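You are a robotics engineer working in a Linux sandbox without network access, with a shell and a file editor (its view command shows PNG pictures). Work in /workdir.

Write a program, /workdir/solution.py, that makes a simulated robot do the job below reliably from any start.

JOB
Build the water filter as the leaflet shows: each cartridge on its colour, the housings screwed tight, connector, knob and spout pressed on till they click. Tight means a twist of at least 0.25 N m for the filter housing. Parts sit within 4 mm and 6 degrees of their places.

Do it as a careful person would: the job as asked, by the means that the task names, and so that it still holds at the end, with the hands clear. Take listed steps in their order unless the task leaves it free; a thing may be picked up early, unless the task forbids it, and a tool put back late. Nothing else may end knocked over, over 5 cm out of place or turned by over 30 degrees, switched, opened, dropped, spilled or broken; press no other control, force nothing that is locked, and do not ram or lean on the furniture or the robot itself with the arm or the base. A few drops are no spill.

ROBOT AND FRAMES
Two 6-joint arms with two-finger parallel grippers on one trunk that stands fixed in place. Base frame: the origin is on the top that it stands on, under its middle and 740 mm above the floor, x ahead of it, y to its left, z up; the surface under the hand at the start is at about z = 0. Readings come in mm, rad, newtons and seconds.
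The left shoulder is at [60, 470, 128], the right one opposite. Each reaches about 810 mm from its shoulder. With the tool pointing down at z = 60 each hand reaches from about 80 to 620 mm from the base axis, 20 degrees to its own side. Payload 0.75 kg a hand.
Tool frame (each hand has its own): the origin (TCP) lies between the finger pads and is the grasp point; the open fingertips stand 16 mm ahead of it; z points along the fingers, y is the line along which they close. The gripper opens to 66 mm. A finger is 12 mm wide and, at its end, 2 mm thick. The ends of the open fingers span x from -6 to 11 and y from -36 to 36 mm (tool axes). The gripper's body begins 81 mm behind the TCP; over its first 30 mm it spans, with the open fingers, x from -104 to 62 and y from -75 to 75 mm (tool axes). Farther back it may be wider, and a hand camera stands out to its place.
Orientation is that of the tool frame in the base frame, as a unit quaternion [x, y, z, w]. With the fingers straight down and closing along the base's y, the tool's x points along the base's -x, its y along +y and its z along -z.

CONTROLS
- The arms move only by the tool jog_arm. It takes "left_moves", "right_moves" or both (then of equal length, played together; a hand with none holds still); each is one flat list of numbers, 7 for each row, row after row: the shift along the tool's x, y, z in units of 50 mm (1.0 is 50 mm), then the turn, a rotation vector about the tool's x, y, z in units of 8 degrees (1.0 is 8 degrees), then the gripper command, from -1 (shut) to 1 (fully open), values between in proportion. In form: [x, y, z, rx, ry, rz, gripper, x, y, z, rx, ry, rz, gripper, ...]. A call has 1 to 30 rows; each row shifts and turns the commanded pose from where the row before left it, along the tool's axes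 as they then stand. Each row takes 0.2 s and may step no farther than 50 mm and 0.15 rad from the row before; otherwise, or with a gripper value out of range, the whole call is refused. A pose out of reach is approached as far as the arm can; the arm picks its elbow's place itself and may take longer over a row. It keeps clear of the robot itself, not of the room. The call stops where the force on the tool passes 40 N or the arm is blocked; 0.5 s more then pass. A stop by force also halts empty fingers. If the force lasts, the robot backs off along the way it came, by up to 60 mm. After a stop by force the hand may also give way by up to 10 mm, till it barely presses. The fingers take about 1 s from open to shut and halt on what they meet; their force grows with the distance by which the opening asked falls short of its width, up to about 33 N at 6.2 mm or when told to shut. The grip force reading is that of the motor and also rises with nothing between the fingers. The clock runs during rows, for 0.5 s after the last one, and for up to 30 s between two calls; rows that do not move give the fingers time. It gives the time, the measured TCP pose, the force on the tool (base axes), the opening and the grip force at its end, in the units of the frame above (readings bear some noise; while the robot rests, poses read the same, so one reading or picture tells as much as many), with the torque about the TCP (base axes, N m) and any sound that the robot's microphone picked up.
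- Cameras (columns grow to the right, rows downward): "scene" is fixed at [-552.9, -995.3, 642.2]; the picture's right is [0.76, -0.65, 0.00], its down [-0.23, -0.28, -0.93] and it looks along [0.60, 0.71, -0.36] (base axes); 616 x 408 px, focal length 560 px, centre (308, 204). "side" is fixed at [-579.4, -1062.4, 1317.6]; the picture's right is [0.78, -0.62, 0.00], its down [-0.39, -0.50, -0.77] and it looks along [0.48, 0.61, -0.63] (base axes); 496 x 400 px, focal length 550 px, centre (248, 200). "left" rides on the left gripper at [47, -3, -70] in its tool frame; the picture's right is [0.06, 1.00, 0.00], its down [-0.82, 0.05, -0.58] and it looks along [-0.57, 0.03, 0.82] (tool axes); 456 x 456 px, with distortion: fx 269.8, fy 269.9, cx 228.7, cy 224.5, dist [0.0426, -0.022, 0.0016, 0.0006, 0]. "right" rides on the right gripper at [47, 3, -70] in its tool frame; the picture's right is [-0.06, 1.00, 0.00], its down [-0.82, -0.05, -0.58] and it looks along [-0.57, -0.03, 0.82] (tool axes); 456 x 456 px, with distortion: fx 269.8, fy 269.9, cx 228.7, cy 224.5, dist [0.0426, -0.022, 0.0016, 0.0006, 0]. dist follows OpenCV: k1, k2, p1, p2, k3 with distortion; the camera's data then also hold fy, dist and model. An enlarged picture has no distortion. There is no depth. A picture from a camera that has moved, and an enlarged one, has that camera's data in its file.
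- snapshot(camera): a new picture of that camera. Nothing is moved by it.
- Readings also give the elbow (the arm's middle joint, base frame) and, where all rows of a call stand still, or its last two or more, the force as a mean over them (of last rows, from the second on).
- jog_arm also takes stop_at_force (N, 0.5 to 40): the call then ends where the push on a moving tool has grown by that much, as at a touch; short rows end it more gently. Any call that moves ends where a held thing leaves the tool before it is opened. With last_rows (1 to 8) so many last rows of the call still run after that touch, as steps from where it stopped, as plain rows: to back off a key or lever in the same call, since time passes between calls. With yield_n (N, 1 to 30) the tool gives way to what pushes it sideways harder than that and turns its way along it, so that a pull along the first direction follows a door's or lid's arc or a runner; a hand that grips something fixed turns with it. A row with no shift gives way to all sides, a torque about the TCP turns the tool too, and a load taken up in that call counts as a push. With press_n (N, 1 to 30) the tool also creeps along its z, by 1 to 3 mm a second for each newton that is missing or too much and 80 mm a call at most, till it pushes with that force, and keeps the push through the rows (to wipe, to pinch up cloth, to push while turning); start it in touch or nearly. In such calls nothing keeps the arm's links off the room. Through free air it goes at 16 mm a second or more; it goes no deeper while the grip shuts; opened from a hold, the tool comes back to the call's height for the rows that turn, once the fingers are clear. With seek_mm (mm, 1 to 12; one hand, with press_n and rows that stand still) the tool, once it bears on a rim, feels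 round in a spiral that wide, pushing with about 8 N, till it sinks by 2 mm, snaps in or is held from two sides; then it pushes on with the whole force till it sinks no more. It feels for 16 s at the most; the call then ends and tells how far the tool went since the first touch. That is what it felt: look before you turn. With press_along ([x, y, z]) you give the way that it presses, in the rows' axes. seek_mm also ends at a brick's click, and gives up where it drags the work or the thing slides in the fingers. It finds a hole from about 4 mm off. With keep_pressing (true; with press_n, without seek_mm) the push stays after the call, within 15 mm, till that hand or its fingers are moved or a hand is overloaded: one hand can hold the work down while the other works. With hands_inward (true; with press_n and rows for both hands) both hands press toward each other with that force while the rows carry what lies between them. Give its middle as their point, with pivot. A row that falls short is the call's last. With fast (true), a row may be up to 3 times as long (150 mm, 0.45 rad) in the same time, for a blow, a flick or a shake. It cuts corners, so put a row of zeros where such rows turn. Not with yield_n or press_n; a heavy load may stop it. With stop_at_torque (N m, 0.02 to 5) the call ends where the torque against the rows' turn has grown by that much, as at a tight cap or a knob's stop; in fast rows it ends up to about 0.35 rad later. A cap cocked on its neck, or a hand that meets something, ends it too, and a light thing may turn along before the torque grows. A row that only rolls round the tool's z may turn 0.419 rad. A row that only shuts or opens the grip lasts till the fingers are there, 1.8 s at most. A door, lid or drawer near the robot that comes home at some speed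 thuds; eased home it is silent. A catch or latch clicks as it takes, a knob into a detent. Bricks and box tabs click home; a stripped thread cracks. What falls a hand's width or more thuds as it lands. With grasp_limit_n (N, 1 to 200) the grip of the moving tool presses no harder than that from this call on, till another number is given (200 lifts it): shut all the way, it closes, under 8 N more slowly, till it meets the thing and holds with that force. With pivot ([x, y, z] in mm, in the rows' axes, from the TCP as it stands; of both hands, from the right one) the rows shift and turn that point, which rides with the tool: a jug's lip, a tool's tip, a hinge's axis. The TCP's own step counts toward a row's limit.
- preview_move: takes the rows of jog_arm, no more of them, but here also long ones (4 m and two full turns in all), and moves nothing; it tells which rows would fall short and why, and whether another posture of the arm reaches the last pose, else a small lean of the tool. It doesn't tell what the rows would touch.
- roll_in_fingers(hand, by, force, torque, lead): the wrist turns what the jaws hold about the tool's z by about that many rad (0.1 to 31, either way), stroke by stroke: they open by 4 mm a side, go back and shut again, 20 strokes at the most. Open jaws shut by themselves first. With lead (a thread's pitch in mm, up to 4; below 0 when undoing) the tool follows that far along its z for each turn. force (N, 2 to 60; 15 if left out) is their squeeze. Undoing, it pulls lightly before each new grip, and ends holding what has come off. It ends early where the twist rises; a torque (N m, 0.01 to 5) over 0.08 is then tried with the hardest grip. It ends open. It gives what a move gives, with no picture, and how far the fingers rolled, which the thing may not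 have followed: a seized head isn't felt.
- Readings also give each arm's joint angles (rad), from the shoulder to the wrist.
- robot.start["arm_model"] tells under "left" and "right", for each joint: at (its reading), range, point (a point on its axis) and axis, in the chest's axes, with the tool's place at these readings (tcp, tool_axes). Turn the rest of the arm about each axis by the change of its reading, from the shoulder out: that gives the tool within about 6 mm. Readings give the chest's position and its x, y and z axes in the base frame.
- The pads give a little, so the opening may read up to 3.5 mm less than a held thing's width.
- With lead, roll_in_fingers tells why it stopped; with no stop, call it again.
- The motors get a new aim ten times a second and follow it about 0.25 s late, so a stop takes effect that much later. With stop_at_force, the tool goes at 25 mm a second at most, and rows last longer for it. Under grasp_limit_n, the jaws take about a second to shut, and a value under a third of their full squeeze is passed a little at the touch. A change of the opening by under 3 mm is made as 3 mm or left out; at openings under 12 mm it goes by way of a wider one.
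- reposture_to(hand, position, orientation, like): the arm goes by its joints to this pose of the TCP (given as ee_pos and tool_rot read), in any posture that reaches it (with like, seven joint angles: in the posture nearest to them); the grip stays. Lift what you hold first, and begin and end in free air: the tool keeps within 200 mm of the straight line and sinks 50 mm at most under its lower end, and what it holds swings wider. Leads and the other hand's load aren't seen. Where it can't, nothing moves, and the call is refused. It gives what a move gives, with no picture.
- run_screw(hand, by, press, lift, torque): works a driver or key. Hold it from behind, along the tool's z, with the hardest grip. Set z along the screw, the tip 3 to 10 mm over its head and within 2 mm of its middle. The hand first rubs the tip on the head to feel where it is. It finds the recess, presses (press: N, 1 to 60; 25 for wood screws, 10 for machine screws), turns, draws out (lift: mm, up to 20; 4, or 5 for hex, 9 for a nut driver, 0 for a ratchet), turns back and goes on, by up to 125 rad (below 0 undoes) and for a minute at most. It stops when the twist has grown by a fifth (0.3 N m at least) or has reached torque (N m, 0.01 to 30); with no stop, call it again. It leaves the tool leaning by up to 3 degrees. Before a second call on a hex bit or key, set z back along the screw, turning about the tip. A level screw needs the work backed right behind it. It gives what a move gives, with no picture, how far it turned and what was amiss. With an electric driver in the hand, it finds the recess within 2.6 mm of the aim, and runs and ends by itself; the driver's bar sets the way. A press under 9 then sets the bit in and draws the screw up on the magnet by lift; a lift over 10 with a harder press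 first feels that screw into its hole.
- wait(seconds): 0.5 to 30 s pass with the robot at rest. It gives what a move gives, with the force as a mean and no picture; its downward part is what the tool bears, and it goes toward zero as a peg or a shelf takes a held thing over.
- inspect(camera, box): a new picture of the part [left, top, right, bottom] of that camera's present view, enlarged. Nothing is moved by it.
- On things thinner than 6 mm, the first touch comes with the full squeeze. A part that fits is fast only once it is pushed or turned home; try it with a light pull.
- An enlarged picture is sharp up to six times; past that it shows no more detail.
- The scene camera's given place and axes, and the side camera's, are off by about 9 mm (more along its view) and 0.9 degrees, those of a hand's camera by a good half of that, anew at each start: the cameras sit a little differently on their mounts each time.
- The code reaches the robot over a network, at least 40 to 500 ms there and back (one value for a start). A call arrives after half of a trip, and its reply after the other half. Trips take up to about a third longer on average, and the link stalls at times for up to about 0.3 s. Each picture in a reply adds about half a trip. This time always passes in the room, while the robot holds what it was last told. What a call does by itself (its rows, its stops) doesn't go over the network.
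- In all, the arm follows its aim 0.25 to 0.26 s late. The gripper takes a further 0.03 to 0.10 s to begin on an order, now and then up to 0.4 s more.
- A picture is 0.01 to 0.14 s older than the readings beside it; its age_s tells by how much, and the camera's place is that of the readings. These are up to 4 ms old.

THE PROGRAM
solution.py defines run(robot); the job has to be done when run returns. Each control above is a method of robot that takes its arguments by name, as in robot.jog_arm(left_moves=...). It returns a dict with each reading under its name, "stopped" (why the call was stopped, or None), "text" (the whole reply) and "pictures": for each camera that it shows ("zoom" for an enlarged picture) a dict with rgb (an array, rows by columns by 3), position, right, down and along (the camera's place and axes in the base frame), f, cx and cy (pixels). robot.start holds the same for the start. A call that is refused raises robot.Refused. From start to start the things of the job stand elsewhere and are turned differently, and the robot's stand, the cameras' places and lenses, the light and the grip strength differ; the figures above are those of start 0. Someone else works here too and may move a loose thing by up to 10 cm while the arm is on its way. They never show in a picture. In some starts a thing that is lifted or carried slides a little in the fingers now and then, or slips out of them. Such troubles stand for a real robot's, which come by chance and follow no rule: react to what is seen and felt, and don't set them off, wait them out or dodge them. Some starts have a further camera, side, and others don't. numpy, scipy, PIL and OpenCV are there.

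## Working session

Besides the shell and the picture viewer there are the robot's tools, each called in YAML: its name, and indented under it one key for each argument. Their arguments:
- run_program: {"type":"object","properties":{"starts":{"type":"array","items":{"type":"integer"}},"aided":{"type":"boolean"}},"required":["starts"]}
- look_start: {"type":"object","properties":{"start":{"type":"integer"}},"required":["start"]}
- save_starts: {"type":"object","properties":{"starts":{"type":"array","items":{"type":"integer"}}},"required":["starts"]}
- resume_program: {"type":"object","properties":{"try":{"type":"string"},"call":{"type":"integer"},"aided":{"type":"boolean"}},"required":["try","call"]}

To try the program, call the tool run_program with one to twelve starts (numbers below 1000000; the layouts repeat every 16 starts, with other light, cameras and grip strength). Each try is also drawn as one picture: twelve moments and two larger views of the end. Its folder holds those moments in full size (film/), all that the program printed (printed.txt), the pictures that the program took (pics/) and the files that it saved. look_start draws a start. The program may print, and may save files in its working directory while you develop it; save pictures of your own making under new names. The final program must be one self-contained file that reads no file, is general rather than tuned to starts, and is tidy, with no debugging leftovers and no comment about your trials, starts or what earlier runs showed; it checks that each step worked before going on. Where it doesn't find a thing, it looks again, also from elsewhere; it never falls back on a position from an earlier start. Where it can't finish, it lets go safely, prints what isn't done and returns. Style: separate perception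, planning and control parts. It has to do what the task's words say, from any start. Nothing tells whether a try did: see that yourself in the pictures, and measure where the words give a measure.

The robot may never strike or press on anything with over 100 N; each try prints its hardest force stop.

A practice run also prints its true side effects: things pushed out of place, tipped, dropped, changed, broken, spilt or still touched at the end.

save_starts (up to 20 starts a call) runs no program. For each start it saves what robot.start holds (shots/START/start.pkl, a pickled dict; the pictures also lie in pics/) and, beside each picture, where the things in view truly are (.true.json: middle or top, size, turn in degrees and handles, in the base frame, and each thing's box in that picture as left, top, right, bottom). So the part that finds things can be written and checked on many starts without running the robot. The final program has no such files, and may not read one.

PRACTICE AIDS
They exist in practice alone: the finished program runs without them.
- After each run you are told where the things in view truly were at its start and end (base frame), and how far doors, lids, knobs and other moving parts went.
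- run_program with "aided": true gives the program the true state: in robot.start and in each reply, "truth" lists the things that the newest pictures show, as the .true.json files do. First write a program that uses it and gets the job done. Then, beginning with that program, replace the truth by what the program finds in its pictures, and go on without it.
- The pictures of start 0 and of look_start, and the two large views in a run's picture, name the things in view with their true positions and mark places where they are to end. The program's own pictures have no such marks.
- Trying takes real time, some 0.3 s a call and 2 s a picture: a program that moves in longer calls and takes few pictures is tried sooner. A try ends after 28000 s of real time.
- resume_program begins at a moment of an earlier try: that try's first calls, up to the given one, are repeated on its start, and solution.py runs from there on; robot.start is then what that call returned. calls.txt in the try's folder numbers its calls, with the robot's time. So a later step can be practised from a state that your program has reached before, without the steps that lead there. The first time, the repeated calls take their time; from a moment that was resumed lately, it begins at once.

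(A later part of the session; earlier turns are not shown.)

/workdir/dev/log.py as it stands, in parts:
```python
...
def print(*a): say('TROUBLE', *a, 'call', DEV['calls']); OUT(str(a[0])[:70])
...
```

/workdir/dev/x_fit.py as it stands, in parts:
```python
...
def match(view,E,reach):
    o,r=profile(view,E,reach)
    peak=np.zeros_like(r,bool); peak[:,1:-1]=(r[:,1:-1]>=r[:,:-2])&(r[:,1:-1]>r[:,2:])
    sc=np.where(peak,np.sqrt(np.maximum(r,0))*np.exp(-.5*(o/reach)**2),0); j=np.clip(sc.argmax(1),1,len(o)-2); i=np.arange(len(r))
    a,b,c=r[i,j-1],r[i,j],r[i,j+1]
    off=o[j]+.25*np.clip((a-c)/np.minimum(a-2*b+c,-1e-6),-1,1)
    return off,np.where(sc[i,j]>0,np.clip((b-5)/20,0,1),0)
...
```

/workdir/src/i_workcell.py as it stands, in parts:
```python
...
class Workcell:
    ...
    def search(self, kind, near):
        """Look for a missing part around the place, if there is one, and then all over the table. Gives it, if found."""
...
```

run_program:
  starts: [66,74,75,76,68,71,77,64,65,67,69,70]
  aided: true

```text
start 66: the program ran to its end; ended at 747 s after 494 calls; force stops 0; side effects: none; picture: runs/054_start66/film.png
truly, at the start (base frame, mm): filter base middle [305.0, 135.0, 29.0], turned -91.0 degrees; sealing ring middle [254.0, 406.0, 17.0], turned -91.0 degrees; sediment cartridge middle [433.0, 301.0, 48.0], turned 149.0 degrees; sealing ring middle [344.0, 404.0, 17.0], turned -91.0 degrees; carbon cartridge middle [136.0, 337.0, 48.0], turned -63.0 degrees; sealing ring middle [434.0, 403.0, 17.0], turned -91.0 degrees; mineral cartridge middle [295.0, 511.0, 48.0], turned 149.0 degrees; filter housing middle [90.0, -292.0, 28.0], turned -5.0 degrees; filter housing middle [252.0, -118.0, 28.0], turned 179.0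 degrees; filter housing middle [441.0, 132.0, 28.0], turned 58.0 degrees; hose connector middle [456.0, -20.0, 10.0], turned 131.0 degrees; flow knob middle [114.0, -72.0, 11.0], turned -108.0 degrees; filter spout middle [356.0, -307.0, 85.0], turned -37.0 degrees; valve shroud middle [370.0, -495.0, 14.0], turned -90.0 degrees; valve shroud middle [370.0, -400.0, 14.0], turned -90.0 degrees; blue cross handle middle [265.0, -505.0, 14.0], turned -30.0 degrees
truly, at the end (base frame, mm): filter base middle [305.0, 135.0, 29.0], turned -91.0 degrees; sealing ring middle [304.0, 71.0, 37.0], turned 57.0 degrees; sediment cartridge middle [433.0, 301.0, 48.0], turned 149.0 degrees; sealing ring middle [307.0, 241.0, 37.0], turned -20.0 degrees; carbon cartridge middle [136.0, 337.0, 48.0], turned -63.0 degrees; sealing ring middle [306.0, 156.0, 37.0], turned -49.0 degrees; mineral cartridge middle [295.0, 511.0, 48.0], turned 149.0 degrees; filter housing middle [90.0, -292.0, 28.0], turned -5.0 degrees; filter housing middle [252.0, -118.0, 28.0], turned 179.0 degrees; filter housing middle [441.0, 132.0, 28.0], turned 58.0 degrees; hose connector middle [456.0, -20.0, 10.0], turned 131.0 degrees; flow knob middle [114.0, -72.0, 11.0], turned -108.0 degrees; filter spout middle [356.0, -307.0, 85.0], turned -37.0 degrees; blue cross handle middle [265.0, -505.0, 14.0], turned -30.0 degrees; valve shroud middle [370.0, -495.0, 14.0], turned -90.0 degrees; red cross handle middle [265.0, -405.0, 14.0], turned -70.0 degrees
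sealing ring: the fingers didn't close on it
sealing ring: the fingers didn't close on it
sealing ring: no hand can take it from there to its place
sealing ring: there is none to be seen
sealing ring: there is none to be seen
sealing ring: there is none to be seen
sealing ring: there is none to be seen
sealing ring: there is none to be seen
sealing ring: there is none to be seen
GIVEN UP the sealing ring didn't get into its place call 493

start 74: the program ran to its end; ended at 1166 s after 961 calls; force stops 0; side effects: none; picture: runs/054_start74/film.png
truly, at the start (base frame, mm): filter base middle [283.0, 106.0, 29.0], turned -85.0 degrees; sealing ring middle [252.0, 359.0, 17.0], turned -92.0 degrees; sediment cartridge middle [306.0, 529.0, 48.0], turned 147.0 degrees; sealing ring middle [342.0, 356.0, 17.0], turned -92.0 degrees; carbon cartridge middle [586.0, 433.0, 48.0], turned -3.0 degrees; sealing ring middle [431.0, 352.0, 17.0], turned -92.0 degrees; mineral cartridge middle [67.0, 217.0, 48.0], turned -164.0 degrees; filter housing middle [274.0, -211.0, 28.0], turned 100.0 degrees; filter housing middle [450.0, -45.0, 28.0], turned -145.0 degrees; filter housing middle [447.0, 68.0, 28.0], turned 100.0 degrees; hose connector middle [178.0, -82.0, 10.0], turned 112.0 degrees; flow knob middle [86.0, -191.0, 11.0], turned 26.0 degrees; filter spout middle [491.0, -248.0, 85.0], turned -24.0 degrees; spout holder middle [461.0, -219.0, 13.0], turned -84.0 degrees; ribbed board middle [342.0, 356.0, 7.0], turned -92.0 degrees; filter leaflet middle [609.0, 100.0, 133.0], turned -90.0 degrees
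truly, at the end (base frame, mm): filter base middle [284.0, 105.0, 29.0], turned -85.0 degrees; sealing ring middle [276.0, 210.0, 37.0], turned -88.0 degrees; sediment cartridge middle [276.0, 210.0, 82.0], turned -28.0 degrees; sealing ring middle [289.0, 40.0, 37.0], turned -59.0 degrees; carbon cartridge middle [282.0, 125.0, 82.0], turned -87.0 degrees; sealing ring middle [283.0, 124.0, 37.0], turned -64.0 degrees; mineral cartridge middle [289.0, 40.0, 82.0], turned 111.0 degrees; filter housing middle [276.0, 210.0, 90.0], turned 27.0 degrees; filter housing middle [290.0, 40.0, 90.0], turned -42.0 degrees; filter housing middle [283.0, 125.0, 90.0], turned 179.0 degrees; hose connector middle [270.0, 272.0, 61.0], turned 45.0 degrees; flow knob middle [272.0, -32.0, 51.0], turned 2.0 degrees; filter spout middle [286.0, -57.0, 116.0], turned -86.0 degrees; blue cross handle middle [265.0, -555.0, 14.0], turned -30.0 degrees; valve shroud middle [370.0, -545.0, 14.0], turned -90.0 degrees; red cross handle middle [265.0, -455.0, 14.0], turned -70.0 degrees
DONE calls 959 real 1958

start 75: the program ran to its end; ended at 1483 s after 1232 calls; force stops 0; side effects: none; picture: runs/054_start75/film.png
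truly, at the start (base frame, mm): filter base middle [372.0, 157.0, 29.0], turned 80.0 degrees; sealing ring middle [232.0, 420.0, 17.0], turned -94.0 degrees; sediment cartridge middle [524.0, 460.0, 48.0], turned -3.0 degrees; sealing ring middle [321.0, 413.0, 17.0], turned -94.0 degrees; carbon cartridge middle [243.0, 506.0, 48.0], turned -24.0 degrees; sealing ring middle [411.0, 407.0, 17.0], turned -94.0 degrees; mineral cartridge middle [171.0, 609.0, 48.0], turned -3.0 degrees; filter housing middle [206.0, -228.0, 28.0], turned -13.0 degrees; filter housing middle [208.0, -90.0, 28.0], turned 121.0 degrees; filter housing middle [332.0, -118.0, 28.0], turned 147.0 degrees; hose connector middle [137.0, -266.0, 10.0], turned -141.0 degrees; flow knob middle [177.0, 118.0, 11.0], turned 31.0 degrees; filter spout middle [403.0, -296.0, 85.0], turned -33.0 degrees; valve shroud middle [370.0, -495.0, 14.0], turned -90.0 degrees; valve shroud middle [370.0, -400.0, 14.0], turned -90.0 degrees; blue cross handle middle [265.0, -505.0, 14.0], turned -30.0 degrees
truly, at the end (base frame, mm): filter base middle [369.0, 158.0, 29.0], turned 79.0 degrees; sealing ring middle [365.0, 138.0, 37.0], turned 120.0 degrees; sediment cartridge middle [349.0, 54.0, 82.0], turned 11.0 degrees; sealing ring middle [381.0, 221.0, 37.0], turned -136.0 degrees; carbon cartridge middle [365.0, 139.0, 82.0], turned -74.0 degrees; sealing ring middle [349.0, 54.0, 37.0], turned 101.0 degrees; mineral cartridge middle [381.0, 221.0, 82.0], turned -103.0 degrees; filter housing middle [381.0, 222.0, 90.0], turned 54.0 degrees; filter housing middle [365.0, 138.0, 90.0], turned 163.0 degrees; filter housing middle [349.0, 54.0, 90.0], turned 158.0 degrees; hose connector middle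 [338.0, -7.0, 61.0], turned -69.0 degrees; flow knob middle [417.0, 286.0, 51.0], turned -40.0 degrees; filter spout middle [413.0, 315.0, 116.0], turned 81.0 degrees; blue cross handle middle [265.0, -505.0, 14.0], turned -30.0 degrees; valve shroud middle [370.0, -495.0, 14.0], turned -90.0 degrees; red cross handle middle [265.0, -405.0, 14.0], turned -70.0 degrees
DONE calls 1231 real 2292

start 76: the program ran to its end; ended at 1446 s after 1107 calls; force stops 0; side effects: none; picture: runs/054_start76/film.png
truly, at the start (base frame, mm): filter base middle [127.0, 200.0, 29.0], turned 23.0 degrees; sealing ring middle [279.0, 456.0, 17.0], turned -92.0 degrees; sediment cartridge middle [444.0, 588.0, 48.0], turned 143.0 degrees; sealing ring middle [369.0, 453.0, 17.0], turned -92.0 degrees; carbon cartridge middle [195.0, 539.0, 48.0], turned -59.0 degrees; sealing ring middle [459.0, 449.0, 17.0], turned -92.0 degrees; mineral cartridge middle [182.0, 399.0, 48.0], turned 154.0 degrees; filter housing middle [201.0, -14.0, 51.0], turned -76.0 degrees; filter housing middle [517.0, -124.0, 28.0], turned 83.0 degrees; filter housing middle [393.0, 116.0, 28.0], turned -176.0 degrees; hose connector middle [160.0, -58.0, 10.0], turned 21.0 degrees; flow knob middle [92.0, 29.0, 11.0], turned 36.0 degrees; filter spout middle [355.0, -88.0, 85.0], turned -41.0 degrees; valve shroud middle [320.0, -445.0, 14.0], turned -90.0 degrees; valve shroud middle [320.0, -350.0, 14.0], turned -90.0 degrees; blue cross handle middle [215.0, -455.0, 14.0], turned -30.0 degrees
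truly, at the end (base frame, mm): filter base middle [127.0, 202.0, 29.0], turned 23.0 degrees; sealing ring middle [30.0, 161.0, 37.0], turned -100.0 degrees; sediment cartridge middle [30.0, 160.0, 82.0], turned 91.0 degrees; sealing ring middle [187.0, 228.0, 37.0], turned -14.0 degrees; carbon cartridge middle [108.0, 194.0, 82.0], turned -80.0 degrees; sealing ring middle [109.0, 194.0, 37.0], turned -77.0 degrees; mineral cartridge middle [187.0, 228.0, 82.0], turned 57.0 degrees; filter housing middle [108.0, 194.0, 90.0], turned -150.0 degrees; filter housing middle [187.0, 228.0, 90.0], turned 35.0 degrees; filter housing middle [30.0, 161.0, 90.0], turned 16.0 degrees; hose connector middle [-27.0, 137.0, 62.0], turned -78.0 degrees; flow knob middle [260.0, 234.0, 51.0], turned 13.0 degrees; filter spout middle [280.0, 256.0, 116.0], turned 23.0 degrees; blue cross handle middle [215.0, -455.0, 14.0], turned -30.0 degrees; valve shroud middle [320.0, -445.0, 14.0], turned -90.0 degrees; ribbed board middle [364.0, 453.0, 7.0], turned -92.0 degrees
DONE calls 1106 real 2171

start 68: the program ran to its end; ended at 1372 s after 1052 calls; force stops 0; side effects: none; picture: runs/054_start68/film.png
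truly, at the start (base frame, mm): filter base middle [229.0, 16.0, 29.0], turned -92.0 degrees; sealing ring middle [139.0, 297.0, 17.0], turned -90.0 degrees; sediment cartridge middle [286.0, 429.0, 48.0], turned -148.0 degrees; sealing ring middle [229.0, 296.0, 17.0], turned -90.0 degrees; carbon cartridge middle [373.0, 195.0, 48.0], turned 48.0 degrees; sealing ring middle [319.0, 295.0, 17.0], turned -90.0 degrees; mineral cartridge middle [347.0, 105.0, 48.0], turned 16.0 degrees; filter housing middle [227.0, -268.0, 28.0], turned -24.0 degrees; filter housing middle [243.0, -390.0, 28.0], turned 167.0 degrees; filter housing middle [79.0, -208.0, 28.0], turned 142.0 degrees; hose connector middle [325.0, -49.0, 10.0], turned -135.0 degrees; flow knob middle [324.0, -129.0, 11.0], turned -109.0 degrees; filter spout middle [421.0, -422.0, 85.0], turned -45.0 degrees; filter leaflet middle [559.0, -51.0, 133.0], turned -92.0 degrees; ribbed board middle [229.0, 296.0, 7.0], turned -90.0 degrees; spout holder middle [403.0, -385.0, 13.0], turned -105.0 degrees
truly, at the end (base frame, mm): filter base middle [229.0, 16.0, 29.0], turned -92.0 degrees; sealing ring middle [227.0, -49.0, 37.0], turned -167.0 degrees; sediment cartridge middle [232.0, 120.0, 82.0], turned -135.0 degrees; sealing ring middle [229.0, 35.0, 37.0], turned -64.0 degrees; carbon cartridge middle [229.0, 36.0, 82.0], turned 2.0 degrees; sealing ring middle [233.0, 121.0, 37.0], turned 73.0 degrees; mineral cartridge middle [226.0, -49.0, 82.0], turned -106.0 degrees; filter housing middle [229.0, 36.0, 90.0], turned -98.0 degrees; filter housing middle [226.0, -49.0, 90.0], turned -145.0 degrees; filter housing middle [233.0, 121.0, 90.0], turned -85.0 degrees; hose connector middle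 [235.0, 183.0, 61.0], turned 84.0 degrees; flow knob middle [200.0, -118.0, 51.0], turned -65.0 degrees; filter spout middle [211.0, -146.0, 116.0], turned -92.0 degrees; blue cross handle middle [215.0, -655.0, 14.0], turned -30.0 degrees; valve shroud middle [320.0, -645.0, 14.0], turned -90.0 degrees; red cross handle middle [215.0, -555.0, 14.0], turned -70.0 degrees
DONE calls 1051 real 2153

start 71: the program ran to its end; ended at 1360 s after 1048 calls; force stops 0; side effects: none; picture: runs/054_start71/film.png
truly, at the start (base frame, mm): filter base middle [277.0, 73.0, 29.0], turned -91.0 degrees; sealing ring middle [219.0, 320.0, 17.0], turned -88.0 degrees; sediment cartridge middle [426.0, 185.0, 48.0], turned -62.0 degrees; sealing ring middle [309.0, 323.0, 17.0], turned -88.0 degrees; carbon cartridge middle [325.0, 453.0, 48.0], turned -66.0 degrees; sealing ring middle [399.0, 326.0, 17.0], turned -88.0 degrees; mineral cartridge middle [239.0, 400.0, 48.0], turned -166.0 degrees; filter housing middle [392.0, -128.0, 28.0], turned 56.0 degrees; filter housing middle [384.0, 61.0, 28.0], turned -81.0 degrees; filter housing middle [529.0, -132.0, 28.0], turned 171.0 degrees; hose connector middle [372.0, -202.0, 10.0], turned 150.0 degrees; flow knob middle [192.0, -323.0, 11.0], turned 2.0 degrees; filter spout middle [379.0, -327.0, 85.0], turned -34.0 degrees; spout holder middle [354.0, -294.0, 13.0], turned -93.0 degrees; ribbed board middle [309.0, 323.0, 7.0], turned -88.0 degrees; filter leaflet middle [578.0, 163.0, 133.0], turned -92.0 degrees
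truly, at the end (base frame, mm): filter base middle [275.0, 73.0, 29.0], turned -91.0 degrees; sealing ring middle [276.0, 178.0, 37.0], turned -115.0 degrees; sediment cartridge middle [278.0, 179.0, 82.0], turned -138.0 degrees; sealing ring middle [275.0, 93.0, 37.0], turned -59.0 degrees; carbon cartridge middle [276.0, 92.0, 82.0], turned -172.0 degrees; sealing ring middle [274.0, 7.0, 37.0], turned -91.0 degrees; mineral cartridge middle [273.0, 9.0, 82.0], turned -167.0 degrees; filter housing middle [274.0, 8.0, 90.0], turned -52.0 degrees; filter housing middle [275.0, 93.0, 90.0], turned 171.0 degrees; filter housing middle [277.0, 178.0, 90.0], turned -81.0 degrees; hose connector middle [278.0, 240.0, 61.0], turned -91.0 degrees; flow knob middle [248.0, -61.0, 51.0], turned 31.0 degrees; filter spout middle [260.0, -88.0, 116.0], turned -92.0 degrees; blue cross handle middle [265.0, -605.0, 14.0], turned -30.0 degrees; valve shroud middle [370.0, -595.0, 14.0], turned -90.0 degrees; red cross handle middle [265.0, -505.0, 14.0], turned -70.0 degrees
DONE calls 1047 real 2117

start 77: the program ran to its end; ended at 1743 s after 1106 calls; force stops 0; side effects: none; picture: runs/054_start77/film.png
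truly, at the start (base frame, mm): filter base middle [278.0, -19.0, 29.0], turned -87.0 degrees; sealing ring middle [159.0, 254.0, 17.0], turned -96.0 degrees; sediment cartridge middle [397.0, 448.0, 48.0], turned -103.0 degrees; sealing ring middle [248.0, 244.0, 17.0], turned -96.0 degrees; carbon cartridge middle [246.0, 420.0, 48.0], turned -170.0 degrees; sealing ring middle [338.0, 234.0, 17.0], turned -96.0 degrees; mineral cartridge middle [167.0, 377.0, 48.0], turned 96.0 degrees; filter housing middle [468.0, -291.0, 28.0], turned -134.0 degrees; filter housing middle [105.0, -306.0, 28.0], turned 20.0 degrees; filter housing middle [116.0, -138.0, 28.0], turned 179.0 degrees; hose connector middle [380.0, -94.0, 10.0], turned -149.0 degrees; flow knob middle [232.0, -443.0, 11.0], turned 103.0 degrees; filter spout middle [327.0, -325.0, 85.0], turned -19.0 degrees; spout holder middle [295.0, -299.0, 13.0], turned -79.0 degrees; ribbed board middle [248.0, 244.0, 7.0], turned -96.0 degrees; filter leaflet middle [559.0, 42.0, 133.0], turned -91.0 degrees
truly, at the end (base frame, mm): filter base middle [275.0, -22.0, 29.0], turned -87.0 degrees; sealing ring middle [270.0, 83.0, 37.0], turned -46.0 degrees; sediment cartridge middle [269.0, 83.0, 82.0], turned 35.0 degrees; sealing ring middle [278.0, -87.0, 37.0], turned 116.0 degrees; carbon cartridge middle [274.0, -2.0, 82.0], turned 143.0 degrees; sealing ring middle [274.0, -3.0, 37.0], turned 86.0 degrees; mineral cartridge middle [279.0, -87.0, 82.0], turned -128.0 degrees; filter housing middle [274.0, -2.0, 90.0], turned -169.0 degrees; filter housing middle [279.0, -87.0, 90.0], turned 122.0 degrees; filter housing middle [269.0, 83.0, 90.0], turned 175.0 degrees; hose connector middle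 [266.0, 145.0, 61.0], turned -22.0 degrees; flow knob middle [259.0, -158.0, 51.0], turned -74.0 degrees; filter spout middle [273.0, -184.0, 116.0], turned -87.0 degrees; blue cross handle middle [215.0, -655.0, 14.0], turned -30.0 degrees; valve shroud middle [320.0, -645.0, 14.0], turned -90.0 degrees; red cross handle middle [215.0, -555.0, 14.0], turned -70.0 degrees
filter housing: it isn't where it was
filter housing: it has gone from its place
DONE calls 1104 real 2622

start 64: the program ran to its end; ended at 1386 s after 1153 calls; force stops 0; side effects: none; picture: runs/054_start64/film.png
truly, at the start (base frame, mm): filter base middle [147.0, 206.0, 29.0], turned 28.0 degrees; sealing ring middle [269.0, 399.0, 17.0], turned -91.0 degrees; sediment cartridge middle [238.0, 536.0, 48.0], turned 106.0 degrees; sealing ring middle [359.0, 397.0, 17.0], turned -91.0 degrees; carbon cartridge middle [189.0, 375.0, 48.0], turned -101.0 degrees; sealing ring middle [449.0, 396.0, 17.0], turned -91.0 degrees; mineral cartridge middle [499.0, 523.0, 48.0], turned 85.0 degrees; filter housing middle [141.0, -276.0, 28.0], turned 56.0 degrees; filter housing middle [233.0, 10.0, 28.0], turned 174.0 degrees; filter housing middle [308.0, -140.0, 28.0], turned 174.0 degrees; hose connector middle [465.0, 70.0, 10.0], turned 80.0 degrees; flow knob middle [130.0, -153.0, 11.0], turned -31.0 degrees; filter spout middle [430.0, -269.0, 85.0], turned -19.0 degrees; ribbed board middle [359.0, 397.0, 7.0], turned -91.0 degrees; spout holder middle [397.0, -243.0, 13.0], turned -78.0 degrees; filter leaflet middle [599.0, 126.0, 133.0], turned -91.0 degrees
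truly, at the end (base frame, mm): filter base middle [146.0, 216.0, 29.0], turned 25.0 degrees; sealing ring middle [50.0, 170.0, 37.0], turned 137.0 degrees; sediment cartridge middle [50.0, 171.0, 82.0], turned 40.0 degrees; sealing ring middle [205.0, 242.0, 37.0], turned -113.0 degrees; carbon cartridge middle [128.0, 207.0, 82.0], turned -140.0 degrees; sealing ring middle [127.0, 207.0, 37.0], turned -81.0 degrees; mineral cartridge middle [205.0, 243.0, 82.0], turned 83.0 degrees; filter housing middle [205.0, 243.0, 90.0], turned 124.0 degrees; filter housing middle [128.0, 207.0, 90.0], turned -71.0 degrees; filter housing middle [51.0, 171.0, 90.0], turned 168.0 degrees; hose connector middle [-6.0, 145.0, 61.0], turned 44.0 degrees; flow knob middle [278.0, 251.0, 51.0], turned -82.0 degrees; filter spout middle [296.0, 273.0, 116.0], turned 22.0 degrees; blue cross handle middle [265.0, -505.0, 14.0], turned -30.0 degrees; valve shroud middle [370.0, -495.0, 14.0], turned -90.0 degrees; red cross handle middle [265.0, -405.0, 14.0], turned -70.0 degrees
filter housing: it has gone from its place
DONE calls 1152 real 2099

start 65: the program ran to its end; ended at 1217 s after 1012 calls; force stops 0; side effects: none; picture: runs/054_start65/film.png
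truly, at the start (base frame, mm): filter base middle [295.0, -50.0, 29.0], turned -90.0 degrees; sealing ring middle [172.0, 287.0, 17.0], turned -105.0 degrees; sediment cartridge middle [437.0, 168.0, 48.0], turned 62.0 degrees; sealing ring middle [259.0, 264.0, 17.0], turned -105.0 degrees; carbon cartridge middle [199.0, 410.0, 48.0], turned -20.0 degrees; sealing ring middle [345.0, 240.0, 17.0], turned -105.0 degrees; mineral cartridge middle [162.0, 17.0, 48.0], turned 79.0 degrees; filter housing middle [411.0, -209.0, 28.0], turned 127.0 degrees; filter housing middle [100.0, -170.0, 28.0], turned 165.0 degrees; filter housing middle [513.0, -409.0, 28.0], turned -176.0 degrees; hose connector middle [260.0, -320.0, 10.0], turned 161.0 degrees; flow knob middle [155.0, -328.0, 11.0], turned 45.0 degrees; filter spout middle [384.0, -392.0, 85.0], turned -25.0 degrees; spout holder middle [355.0, -363.0, 13.0], turned -85.0 degrees; ribbed board middle [259.0, 264.0, 7.0], turned -105.0 degrees; filter leaflet middle [589.0, 6.0, 133.0], turned -90.0 degrees
truly, at the end (base frame, mm): filter base middle [293.0, -51.0, 29.0], turned -89.0 degrees; sealing ring middle [292.0, -116.0, 37.0], turned 88.0 degrees; sediment cartridge middle [292.0, 55.0, 82.0], turned -28.0 degrees; sealing ring middle [292.0, -31.0, 37.0], turned 62.0 degrees; carbon cartridge middle [293.0, -30.0, 82.0], turned -21.0 degrees; sealing ring middle [291.0, 54.0, 37.0], turned 15.0 degrees; mineral cartridge middle [294.0, -116.0, 82.0], turned 79.0 degrees; filter housing middle [292.0, 54.0, 90.0], turned 171.0 degrees; filter housing middle [292.0, -31.0, 90.0], turned 153.0 degrees; filter housing middle [293.0, -116.0, 90.0], turned -52.0 degrees; hose connector middle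 [291.0, 116.0, 61.0], turned -141.0 degrees; flow knob middle [270.0, -186.0, 51.0], turned -119.0 degrees; filter spout middle [283.0, -213.0, 116.0], turned -89.0 degrees; red cross handle middle [265.0, -605.0, 14.0], turned -70.0 degrees; blue cross handle middle [265.0, -705.0, 14.0], turned -30.0 degrees; valve shroud middle [370.0, -600.0, 14.0], turned -90.0 degrees
DONE calls 1011 real 1977

start 67: the program ran to its end; ended at 1378 s after 1144 calls; force stops 0; side effects: none; picture: runs/054_start67/film.png
truly, at the start (base frame, mm): filter base middle [295.0, 50.0, 29.0], turned -90.0 degrees; sealing ring middle [184.0, 354.0, 17.0], turned -93.0 degrees; sediment cartridge middle [458.0, 473.0, 48.0], turned 139.0 degrees; sealing ring middle [274.0, 350.0, 17.0], turned -93.0 degrees; carbon cartridge middle [131.0, 250.0, 48.0], turned 101.0 degrees; sealing ring middle [364.0, 345.0, 17.0], turned -93.0 degrees; mineral cartridge middle [446.0, 275.0, 48.0], turned 49.0 degrees; filter housing middle [233.0, -371.0, 28.0], turned -117.0 degrees; filter housing middle [446.0, -166.0, 28.0], turned 78.0 degrees; filter housing middle [430.0, 106.0, 28.0], turned 121.0 degrees; hose connector middle [209.0, -84.0, 10.0], turned 137.0 degrees; flow knob middle [457.0, -64.0, 11.0], turned -126.0 degrees; filter spout middle [504.0, -369.0, 85.0], turned -41.0 degrees; filter leaflet middle [609.0, 50.0, 133.0], turned -90.0 degrees; ribbed board middle [274.0, 350.0, 7.0], turned -93.0 degrees; spout holder middle [483.0, -333.0, 13.0], turned -101.0 degrees
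truly, at the end (base frame, mm): filter base middle [294.0, 51.0, 29.0], turned -90.0 degrees; sealing ring middle [295.0, -15.0, 37.0], turned 45.0 degrees; sediment cartridge middle [293.0, 156.0, 82.0], turned 65.0 degrees; sealing ring middle [294.0, 155.0, 37.0], turned -109.0 degrees; carbon cartridge middle [294.0, 70.0, 82.0], turned 176.0 degrees; sealing ring middle [293.0, 71.0, 37.0], turned -66.0 degrees; mineral cartridge middle [295.0, -14.0, 82.0], turned 79.0 degrees; filter housing middle [294.0, -14.0, 90.0], turned -95.0 degrees; filter housing middle [294.0, 156.0, 90.0], turned -52.0 degrees; filter housing middle [294.0, 71.0, 90.0], turned 173.0 degrees; hose connector middle [294.0, 218.0, 61.0], turned 33.0 degrees; flow knob middle [271.0, -84.0, 51.0], turned 85.0 degrees; filter spout middle [283.0, -112.0, 116.0], turned -89.0 degrees; blue cross handle middle [265.0, -605.0, 14.0], turned -30.0 degrees; red cross handle middle [265.0, -505.0, 14.0], turned -70.0 degrees; valve shroud middle [370.0, -595.0, 14.0], turned -90.0 degrees
hose connector: it can't be made out from close by
DONE calls 1142 real 2106

start 69: the program ran to its end; ended at 1299 s after 1095 calls; force stops 0; side effects: none; picture: runs/054_start69/film.png
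truly, at the start (base frame, mm): filter base middle [238.0, 85.0, 29.0], turned 48.0 degrees; sealing ring middle [261.0, 341.0, 17.0], turned -98.0 degrees; sediment cartridge middle [210.0, 469.0, 48.0], turned 15.0 degrees; sealing ring middle [351.0, 328.0, 17.0], turned -98.0 degrees; carbon cartridge middle [460.0, 81.0, 48.0], turned 82.0 degrees; sealing ring middle [440.0, 316.0, 17.0], turned -98.0 degrees; mineral cartridge middle [148.0, 316.0, 48.0], turned 38.0 degrees; filter housing middle [247.0, -386.0, 28.0], turned -150.0 degrees; filter housing middle [384.0, -185.0, 28.0], turned 20.0 degrees; filter housing middle [190.0, -168.0, 28.0], turned -96.0 degrees; hose connector middle [460.0, -311.0, 10.0], turned -59.0 degrees; flow knob middle [468.0, -380.0, 11.0], turned -42.0 degrees; filter spout middle [322.0, -324.0, 85.0], turned -30.0 degrees; ribbed board middle [351.0, 328.0, 7.0], turned -98.0 degrees; spout holder middle [295.0, -292.0, 13.0], turned -89.0 degrees; filter leaflet middle [611.0, 48.0, 133.0], turned -91.0 degrees
truly, at the end (base frame, mm): filter base middle [235.0, 87.0, 29.0], turned 47.0 degrees; sealing ring middle [222.0, 73.0, 37.0], turned 114.0 degrees; sediment cartridge middle [163.0, 10.0, 82.0], turned -88.0 degrees; sealing ring middle [280.0, 134.0, 37.0], turned 69.0 degrees; carbon cartridge middle [221.0, 73.0, 82.0], turned 38.0 degrees; sealing ring middle [163.0, 10.0, 37.0], turned -21.0 degrees; mineral cartridge middle [280.0, 134.0, 82.0], turned -5.0 degrees; filter housing middle [279.0, 134.0, 90.0], turned -31.0 degrees; filter housing middle [163.0, 11.0, 90.0], turned -64.0 degrees; filter housing middle [221.0, 72.0, 90.0], turned -48.0 degrees; hose connector middle [120.0, -35.0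, 61.0], turned -58.0 degrees; flow knob middle [345.0, 169.0, 51.0], turned 123.0 degrees; filter spout middle [354.0, 197.0, 116.0], turned 46.0 degrees; blue cross handle middle [265.0, -605.0, 14.0], turned -30.0 degrees; red cross handle middle [265.0, -505.0, 14.0], turned -70.0 degrees; valve shroud middle [370.0, -595.0, 14.0], turned -90.0 degrees
filter housing: it has gone from its place
DONE calls 1094 real 2139

start 70: the program ran to its end; ended at 1610 s after 1047 calls; force stops 0; side effects: none; picture: runs/054_start70/film.png
truly, at the start (base frame, mm): filter base middle [312.0, 49.0, 29.0], turned -94.0 degrees; sealing ring middle [270.0, 300.0, 17.0], turned -91.0 degrees; sediment cartridge middle [180.0, 370.0, 48.0], turned -119.0 degrees; sealing ring middle [360.0, 299.0, 17.0], turned -91.0 degrees; carbon cartridge middle [307.0, 398.0, 48.0], turned -52.0 degrees; sealing ring middle [450.0, 298.0, 17.0], turned -91.0 degrees; mineral cartridge middle [374.0, 434.0, 48.0], turned 59.0 degrees; filter housing middle [106.0, -252.0, 28.0], turned -17.0 degrees; filter housing middle [141.0, -47.0, 28.0], turned -105.0 degrees; filter housing middle [428.0, -298.0, 28.0], turned 29.0 degrees; hose connector middle [353.0, -232.0, 10.0], turned 2.0 degrees; flow knob middle [431.0, 37.0, 11.0], turned 101.0 degrees; filter spout middle [319.0, -308.0, 85.0], turned -35.0 degrees; ribbed board middle [360.0, 299.0, 7.0], turned -91.0 degrees; spout holder middle [295.0, -274.0, 13.0], turned -95.0 degrees; filter leaflet middle [606.0, 91.0, 133.0], turned -89.0 degrees
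truly, at the end (base frame, mm): filter base middle [311.0, 47.0, 29.0], turned -94.0 degrees; sealing ring middle [319.0, 152.0, 37.0], turned 70.0 degrees; sediment cartridge middle [320.0, 151.0, 82.0], turned -139.0 degrees; sealing ring middle [312.0, 67.0, 37.0], turned -67.0 degrees; carbon cartridge middle [313.0, 66.0, 82.0], turned -88.0 degrees; sealing ring middle [306.0, -17.0, 37.0], turned 40.0 degrees; mineral cartridge middle [306.0, -17.0, 82.0], turned 54.0 degrees; filter housing middle [313.0, 67.0, 90.0], turned 169.0 degrees; filter housing middle [307.0, -18.0, 90.0], turned -71.0 degrees; filter housing middle [319.0, 152.0, 90.0], turned -69.0 degrees; hose connector middle [324.0, 214.0, 61.0], turned 53.0 degrees; flow knob middle [277.0, -86.0, 51.0], turned 98.0 degrees; filter spout middle [288.0, -115.0, 116.0], turned -91.0 degrees; blue cross handle middle [265.0, -605.0, 14.0], turned -30.0 degrees; valve shroud middle [370.0, -595.0, 14.0], turned -90.0 degrees; red cross handle middle [265.0, -505.0, 14.0], turned -70.0 degrees
DONE calls 1046 real 2387
```

```bash
cd /workdir; grep -a "^!\|track" runs/054_start66/trace.txt | cut -c1-230 | head -80
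```

```text
! surveyed 427s missing [] base [313.2 126.5] -91
! STEP 0 call 69 t 163 real 427
!  plan sealing ring at [447. 393.] L slope 90 cost 6.5   
   track #31 True 0.82/0.62/97 0.39/0.51/48 0.84/0.62/98 d[ 0.1 -0.5 -1.2] r[ 0.  0. -0.] at [447.6 392.7  14.7] TRUE [434. 403.  17.] y-91 t0 z[14.0, 19.0]
   track #32 True 0.94/0.74/196 d[-0.3  0.   0.5] r[-0. -0.  0.] at [447.2 392.7  15.3] TRUE [434. 403.  17.] y-91 t0 z[14.0, 19.0]
!   picked w4.9 grip 33.0
   track_base #33 True 0.86/0.83/88 0.81/0.83/95 d[-0.6 -0.6 -0.3] r[ 0.  -0.3 -0.1] at [312.4 125.8  28.7] TRUE [305. 135.  29.] y-91 t0 z[0.0, 58.0]
   track_load #33 True 0.90/0.00/89 d[-0.  -0.9  0.4] r[-0.7 -0.8 -0. ] at [313.3 144.8 124.8] TRUE [305. 153. 127.] y-49 t1 z[123.0, 130.0]
   track_base #34 True 0.56/0.85/121 d[-0.4  0.  -0.1] r[-0. -0.  0.] at [312.1 125.9  28.6] TRUE [305. 135.  29.] y-91 t0 z[0.0, 58.0]
   track_load #34 True 0.93/0.00/98 d[ 0.  -0.2  0.1] r[-0.1  0.6  0. ] at [312.3 145.5  69.6] TRUE [305. 154.  72.] y-49 t8 z[65.0, 78.0]
!   enter True left -3.1 push -0 call 123
   track_base #35 True 0.59/0.79/134 d[ 0.3 -0.4  0.1] r[0. 0. 0.] at [312.3 125.5  28.7] TRUE [305. 135.  29.] y-91 t0 z[0.0, 58.0]
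!   seated #35 False 0.81 vs 0.80 [0.4 0.5 5.9] [ 5.9 -5.2  0. ] TRUE [305. 154.  46.] y-54 t19 z[30.0, 62.0]
   track_base #36 True 0.73/0.68/140 0.75/0.65/139 d[ 1.6  0.5 -0.3] r[0.  0.1 0.2] at [313.9 125.9  28.4] TRUE [305. 135.  29.] y-91 t0 z[0.0, 58.0]
!   seated #36 False 0.48 vs 0.76 [ 0.  -0.4  9.7] [18.8  1.4 -2.3] TRUE [305. 154.  46.] y-54 t19 z[30.0, 62.0]
   track_base #37 True 0.79/0.74/191 0.79/0.74/191 d[-1.8  0.3  0.5] r[-0.1 -0.2 -0.2] at [312.1 126.2  28.9] TRUE [305. 135.  29.] y-91 t0 z[0.0, 58.0]
   track_base #38 True 0.76/0.73/157 d[ 0.4  0.1 -0. ] r[-0.  0.  0.] at [312.4 126.4  28.9] TRUE [305. 135.  29.] y-91 t0 z[0.0, 58.0]
   track_base #39 True 0.65/0.84/152 d[-0.2 -0.1 -0. ] r[0.  0.1 0. ] at [312.3 126.3  28.9] TRUE [305. 135.  29.] y-91 t0 z[0.0, 58.0]
!   seated #39 True 0.76 vs 0.58 [ 0.2  0.5 -3.1] [ 1.3  4.1 -0. ] TRUE [306. 156.  37.] y-49 t0 z[34.0, 39.0]
! STEP 1 call 165 t 264 real 577
!  plan sealing ring at [358. 396.] L slope 90 cost 6.5   
   track #40 True 0.75/0.50/97 0.00/0.00/0 0.74/0.50/96 d[-2.4  0.3 -1. ] r[ 0.1  0.  -0. ] at [355.2 396.2  15. ] TRUE [342. 405.  17.] y-91 t0 z[14.0, 19.0]
   track #41 True 0.88/0.63/202 d[-0.3  0.4 -0.1] r[-0. -0. -0.] at [354.9 396.6  14.9] TRUE [342. 405.  17.] y-91 t0 z[14.0, 19.0]
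!   picked w4.9 grip 32.8
   track_base #42 True 0.74/0.82/158 0.74/0.83/158 d[ 0.9 -0.9 -0.4] r[0.2 0.1 0.1] at [313.2 125.3  28.4] TRUE [305. 135.  29.] y-91 t0 z[0.0, 58.0]
   track_load #42 True 0.76/0.00/88 d[-0.4 -0.6  0. ] r[-0.3 -0.8  0.1] at [311.4 233.8 123. ] TRUE [301. 242. 126.] y-18 t1 z[123.0, 129.0]
   track_base #43 True 0.57/0.86/110 d[-0.   0.   0.3] r[-0.1  0.  -0. ] at [313.2 125.3  28.7] TRUE [305. 135.  29.] y-91 t0 z[0.0, 58.0]
   track_load #43 True 0.86/0.00/95 d[ 0.  -0.2  0.1] r[-0.4  0.6  0. ] at [314.9 228.7  70.1] TRUE [305. 238.  73.] y-17 t8 z[66.0, 80.0]
!   enter True left -1.7 push 0 call 211
   track_base #44 True 0.69/0.86/162 d[ 0.6 -0.   0.3] r[-0.1 -0.   0. ] at [313.8 125.4  29. ] TRUE [305. 135.  29.] y-91 t0 z[0.0, 58.0]
!   seated #44 True 0.82 vs 0.47 [-0.6  1.  -1.8] [-0.1  1.1 -0. ] TRUE [307. 240.  37.] y-20 t0 z[34.0, 39.0]
! STEP 2 call 219 t 316 real 651
!  plan sealing ring at [268. 399.] L slope 90 cost 6.6   
   track #45 True 0.74/0.55/102 0.00/0.00/0 0.75/0.55/103 d[-3.5  0.7 -1. ] r[ 0.1  0.1 -0. ] at [264.  399.6  15.5] TRUE [251. 406.  17.] y-91 t0 z[14.0, 19.0]
   track #46 True 0.91/0.65/200 d[-0.   0.4 -0.1] r[-0.1 -0.1 -0. ] at [264.  400.   15.4] TRUE [251. 406.  17.] y-91 t0 z[14.0, 19.0]
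!   picked w4.9 grip 32.4
   track_base #47 True 0.93/0.83/108 0.93/0.83/106 d[-0.6  0.5  0. ] r[-0.   0.1  0. ] at [313.2 125.8  29.1] TRUE [305. 135.  29.] y-91 t0 z[0.0, 58.0]
   track_load #47 True 0.78/0.00/88 d[-0.4 -0.5 -0. ] r[-0.8 -0.6  0.1] at [311.   62.  121.9] TRUE [304.  70. 124.] y58 t1 z[121.0, 128.0]
   track_base #48 True 0.78/0.87/95 d[-0.  -0.5 -0.2] r[-0.1 -0.   0. ] at [313.2 125.4  28.8] TRUE [305. 135.  29.] y-91 t0 z[0.0, 58.0]
   track_load #48 True 0.86/0.00/96 d[ 0.  -0.3  0.1] r[-0.4  0.8  0. ] at [311.8  59.   71.3] TRUE [305.  68.  74.] y58 t9 z[67.0, 81.0]
!   enter True left -1.0 push -3 call 266
   track_base #49 True 0.66/0.83/129 d[0.  0.2 0.1] r[ 0.   0.1 -0.1] at [313.3 125.6  28.9] TRUE [305. 135.  29.] y-91 t0 z[0.0, 58.0]
!   seated #49 False 0.85 vs 0.85 [-0.6  0.3  6.1] [1.7 5.3 0. ] TRUE [305.  69.  45.] y57 t15 z[32.0, 57.0]
   track_base #50 True 0.66/0.76/152 0.66/0.76/152 d[-0.6  0.4 -0.4] r[ 0.2 -0.3  0.1] at [312.6 126.   28.5] TRUE [305. 135.  29.] y-91 t0 z[0.0, 58.0]
!   seated #50 False 0.25 vs 0.44 [-1.  -2.2 16.8] [1.9 2.1 0. ] TRUE [305.  69.  45.] y57 t15 z[32.0, 57.0]
!  plan sealing ring at [309.  62.] L slope 90 cost 7.7   
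   track #51 True 0.59/0.68/90 d[ 1.5 -1.  -2.6] r[ 0.1 -0.1  0. ] at [310.2  60.9  50.1] TRUE [305.  69.  45.] y57 t15 z[32.0, 57.0]
   track #52 True 0.55/0.69/190 d[-0.2  0.3 -0.2] r[0.1 0.  0. ] at [310.1  61.2  49.9] TRUE [305.  69.  45.] y57 t15 z[32.0, 57.0]
! TROUBLE sealing ring: the fingers didn't close on it call 299
!  plan sealing ring at [310.  61.] L slope 90 cost 13.3   
   track #53 True 0.60/0.73/86 d[-0.  -0.6 -0.6] r[-0.  0. -0.] at [310.   60.6  49.3] TRUE [304.  70.  44.] y58 t12 z[33.0, 54.0]
   track #54 True 0.52/0.74/193 d[-0.2  0.  -1.5] r[ 0.1 -0.   0. ] at [309.8  60.6  47.8] TRUE [304.  70.  44.] y58 t12 z[33.0, 54.0]
! TROUBLE sealing ring: the fingers didn't close on it call 323
!  plan NONE [array([309.8,  60.6,  47.8])]
! TROUBLE sealing ring: no hand can take it from there to its place call 324
! TROUBLE sealing ring: there is none to be seen call 357
! TROUBLE sealing ring: there is none to be seen call 384
! TROUBLE sealing ring: there is none to be seen call 411
! TROUBLE sealing ring: there is none to be seen call 438
! TROUBLE sealing ring: there is none to be seen call 465
! TROUBLE sealing ring: there is none to be seen call 492
! GIVEN UP the sealing ring didn't get into its place
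```

```bash
cd /workdir; for d in runs/054_start*; do echo -n "$d: "; python3 - "$d" <<'EOF'
import sys,re,collections
step=None; c=collections.Counter(); ok=collections.Counter()
v=[]
for l in open(sys.argv[1]+'/trace.txt',errors='ignore'):
    m=re.match(r'! STEP (\d+)',l)
    if m: step=int(m.group(1))
    if l.startswith('!   enter False'): c[step]+=1
    m=re.search(r'view #\d+ vs reading (\[.*\])',l)
    if m: v.append(eval(m.group(1)))
import numpy as np
v=np.array(v)[25:]
print(dict(c), 'view-reading mean',v.mean(0).round(2),'sd',v.std(0).round(2))
EOF
done
```

```text
runs/054_start64: {3: 1} view-reading mean [-0.11  0.01 -0.03] sd [0.44 0.34 0.23]
runs/054_start65: {} view-reading mean [-0.03  0.04 -0.06] sd [0.37 0.25 0.24]
runs/054_start66: {} view-reading mean [0.07 0.03 0.04] sd [0.35 0.32 0.18]
runs/054_start67: {11: 1} view-reading mean [-0.02 -0.02 -0.01] sd [0.34 0.33 0.27]
runs/054_start68: {} view-reading mean [-0.05 -0.03 -0.02] sd [0.36 0.35 0.32]
runs/054_start69: {} view-reading mean [-0.04 -0.01 -0.01] sd [0.33 0.24 0.23]
runs/054_start70: {} view-reading mean [-0.05  0.03 -0.07] sd [0.36 0.32 0.39]
runs/054_start71: {} view-reading mean [-0.03  0.04 -0.02] sd [0.27 0.2  0.31]
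runs/054_start74: {} view-reading mean [ 0.09 -0.06 -0.07] sd [0.49 0.44 0.35]
runs/054_start75: {11: 2} view-reading mean [0.04 0.03 0.04] sd [0.34 0.31 0.25]
runs/054_start76: {} view-reading mean [ 0.    0.03 -0.  ] sd [0.31 0.3  0.28]
runs/054_start77: {} view-reading mean [-0.08  0.04 -0.03] sd [0.43 0.29 0.32]
```

```bash
cd /workdir/dev; python3 replay.py 054_start66 35 36 39 49 50 51
```

```text
[('track_base', True), ('seated', np.False_)]
[('track_base', True), ('seated', np.False_)]
[('track_base', True), ('seated', np.True_)]
[('track_base', True), ('seated', np.False_)]
[('track_base', True), ('seated', np.False_)]
[('track', True)]
```

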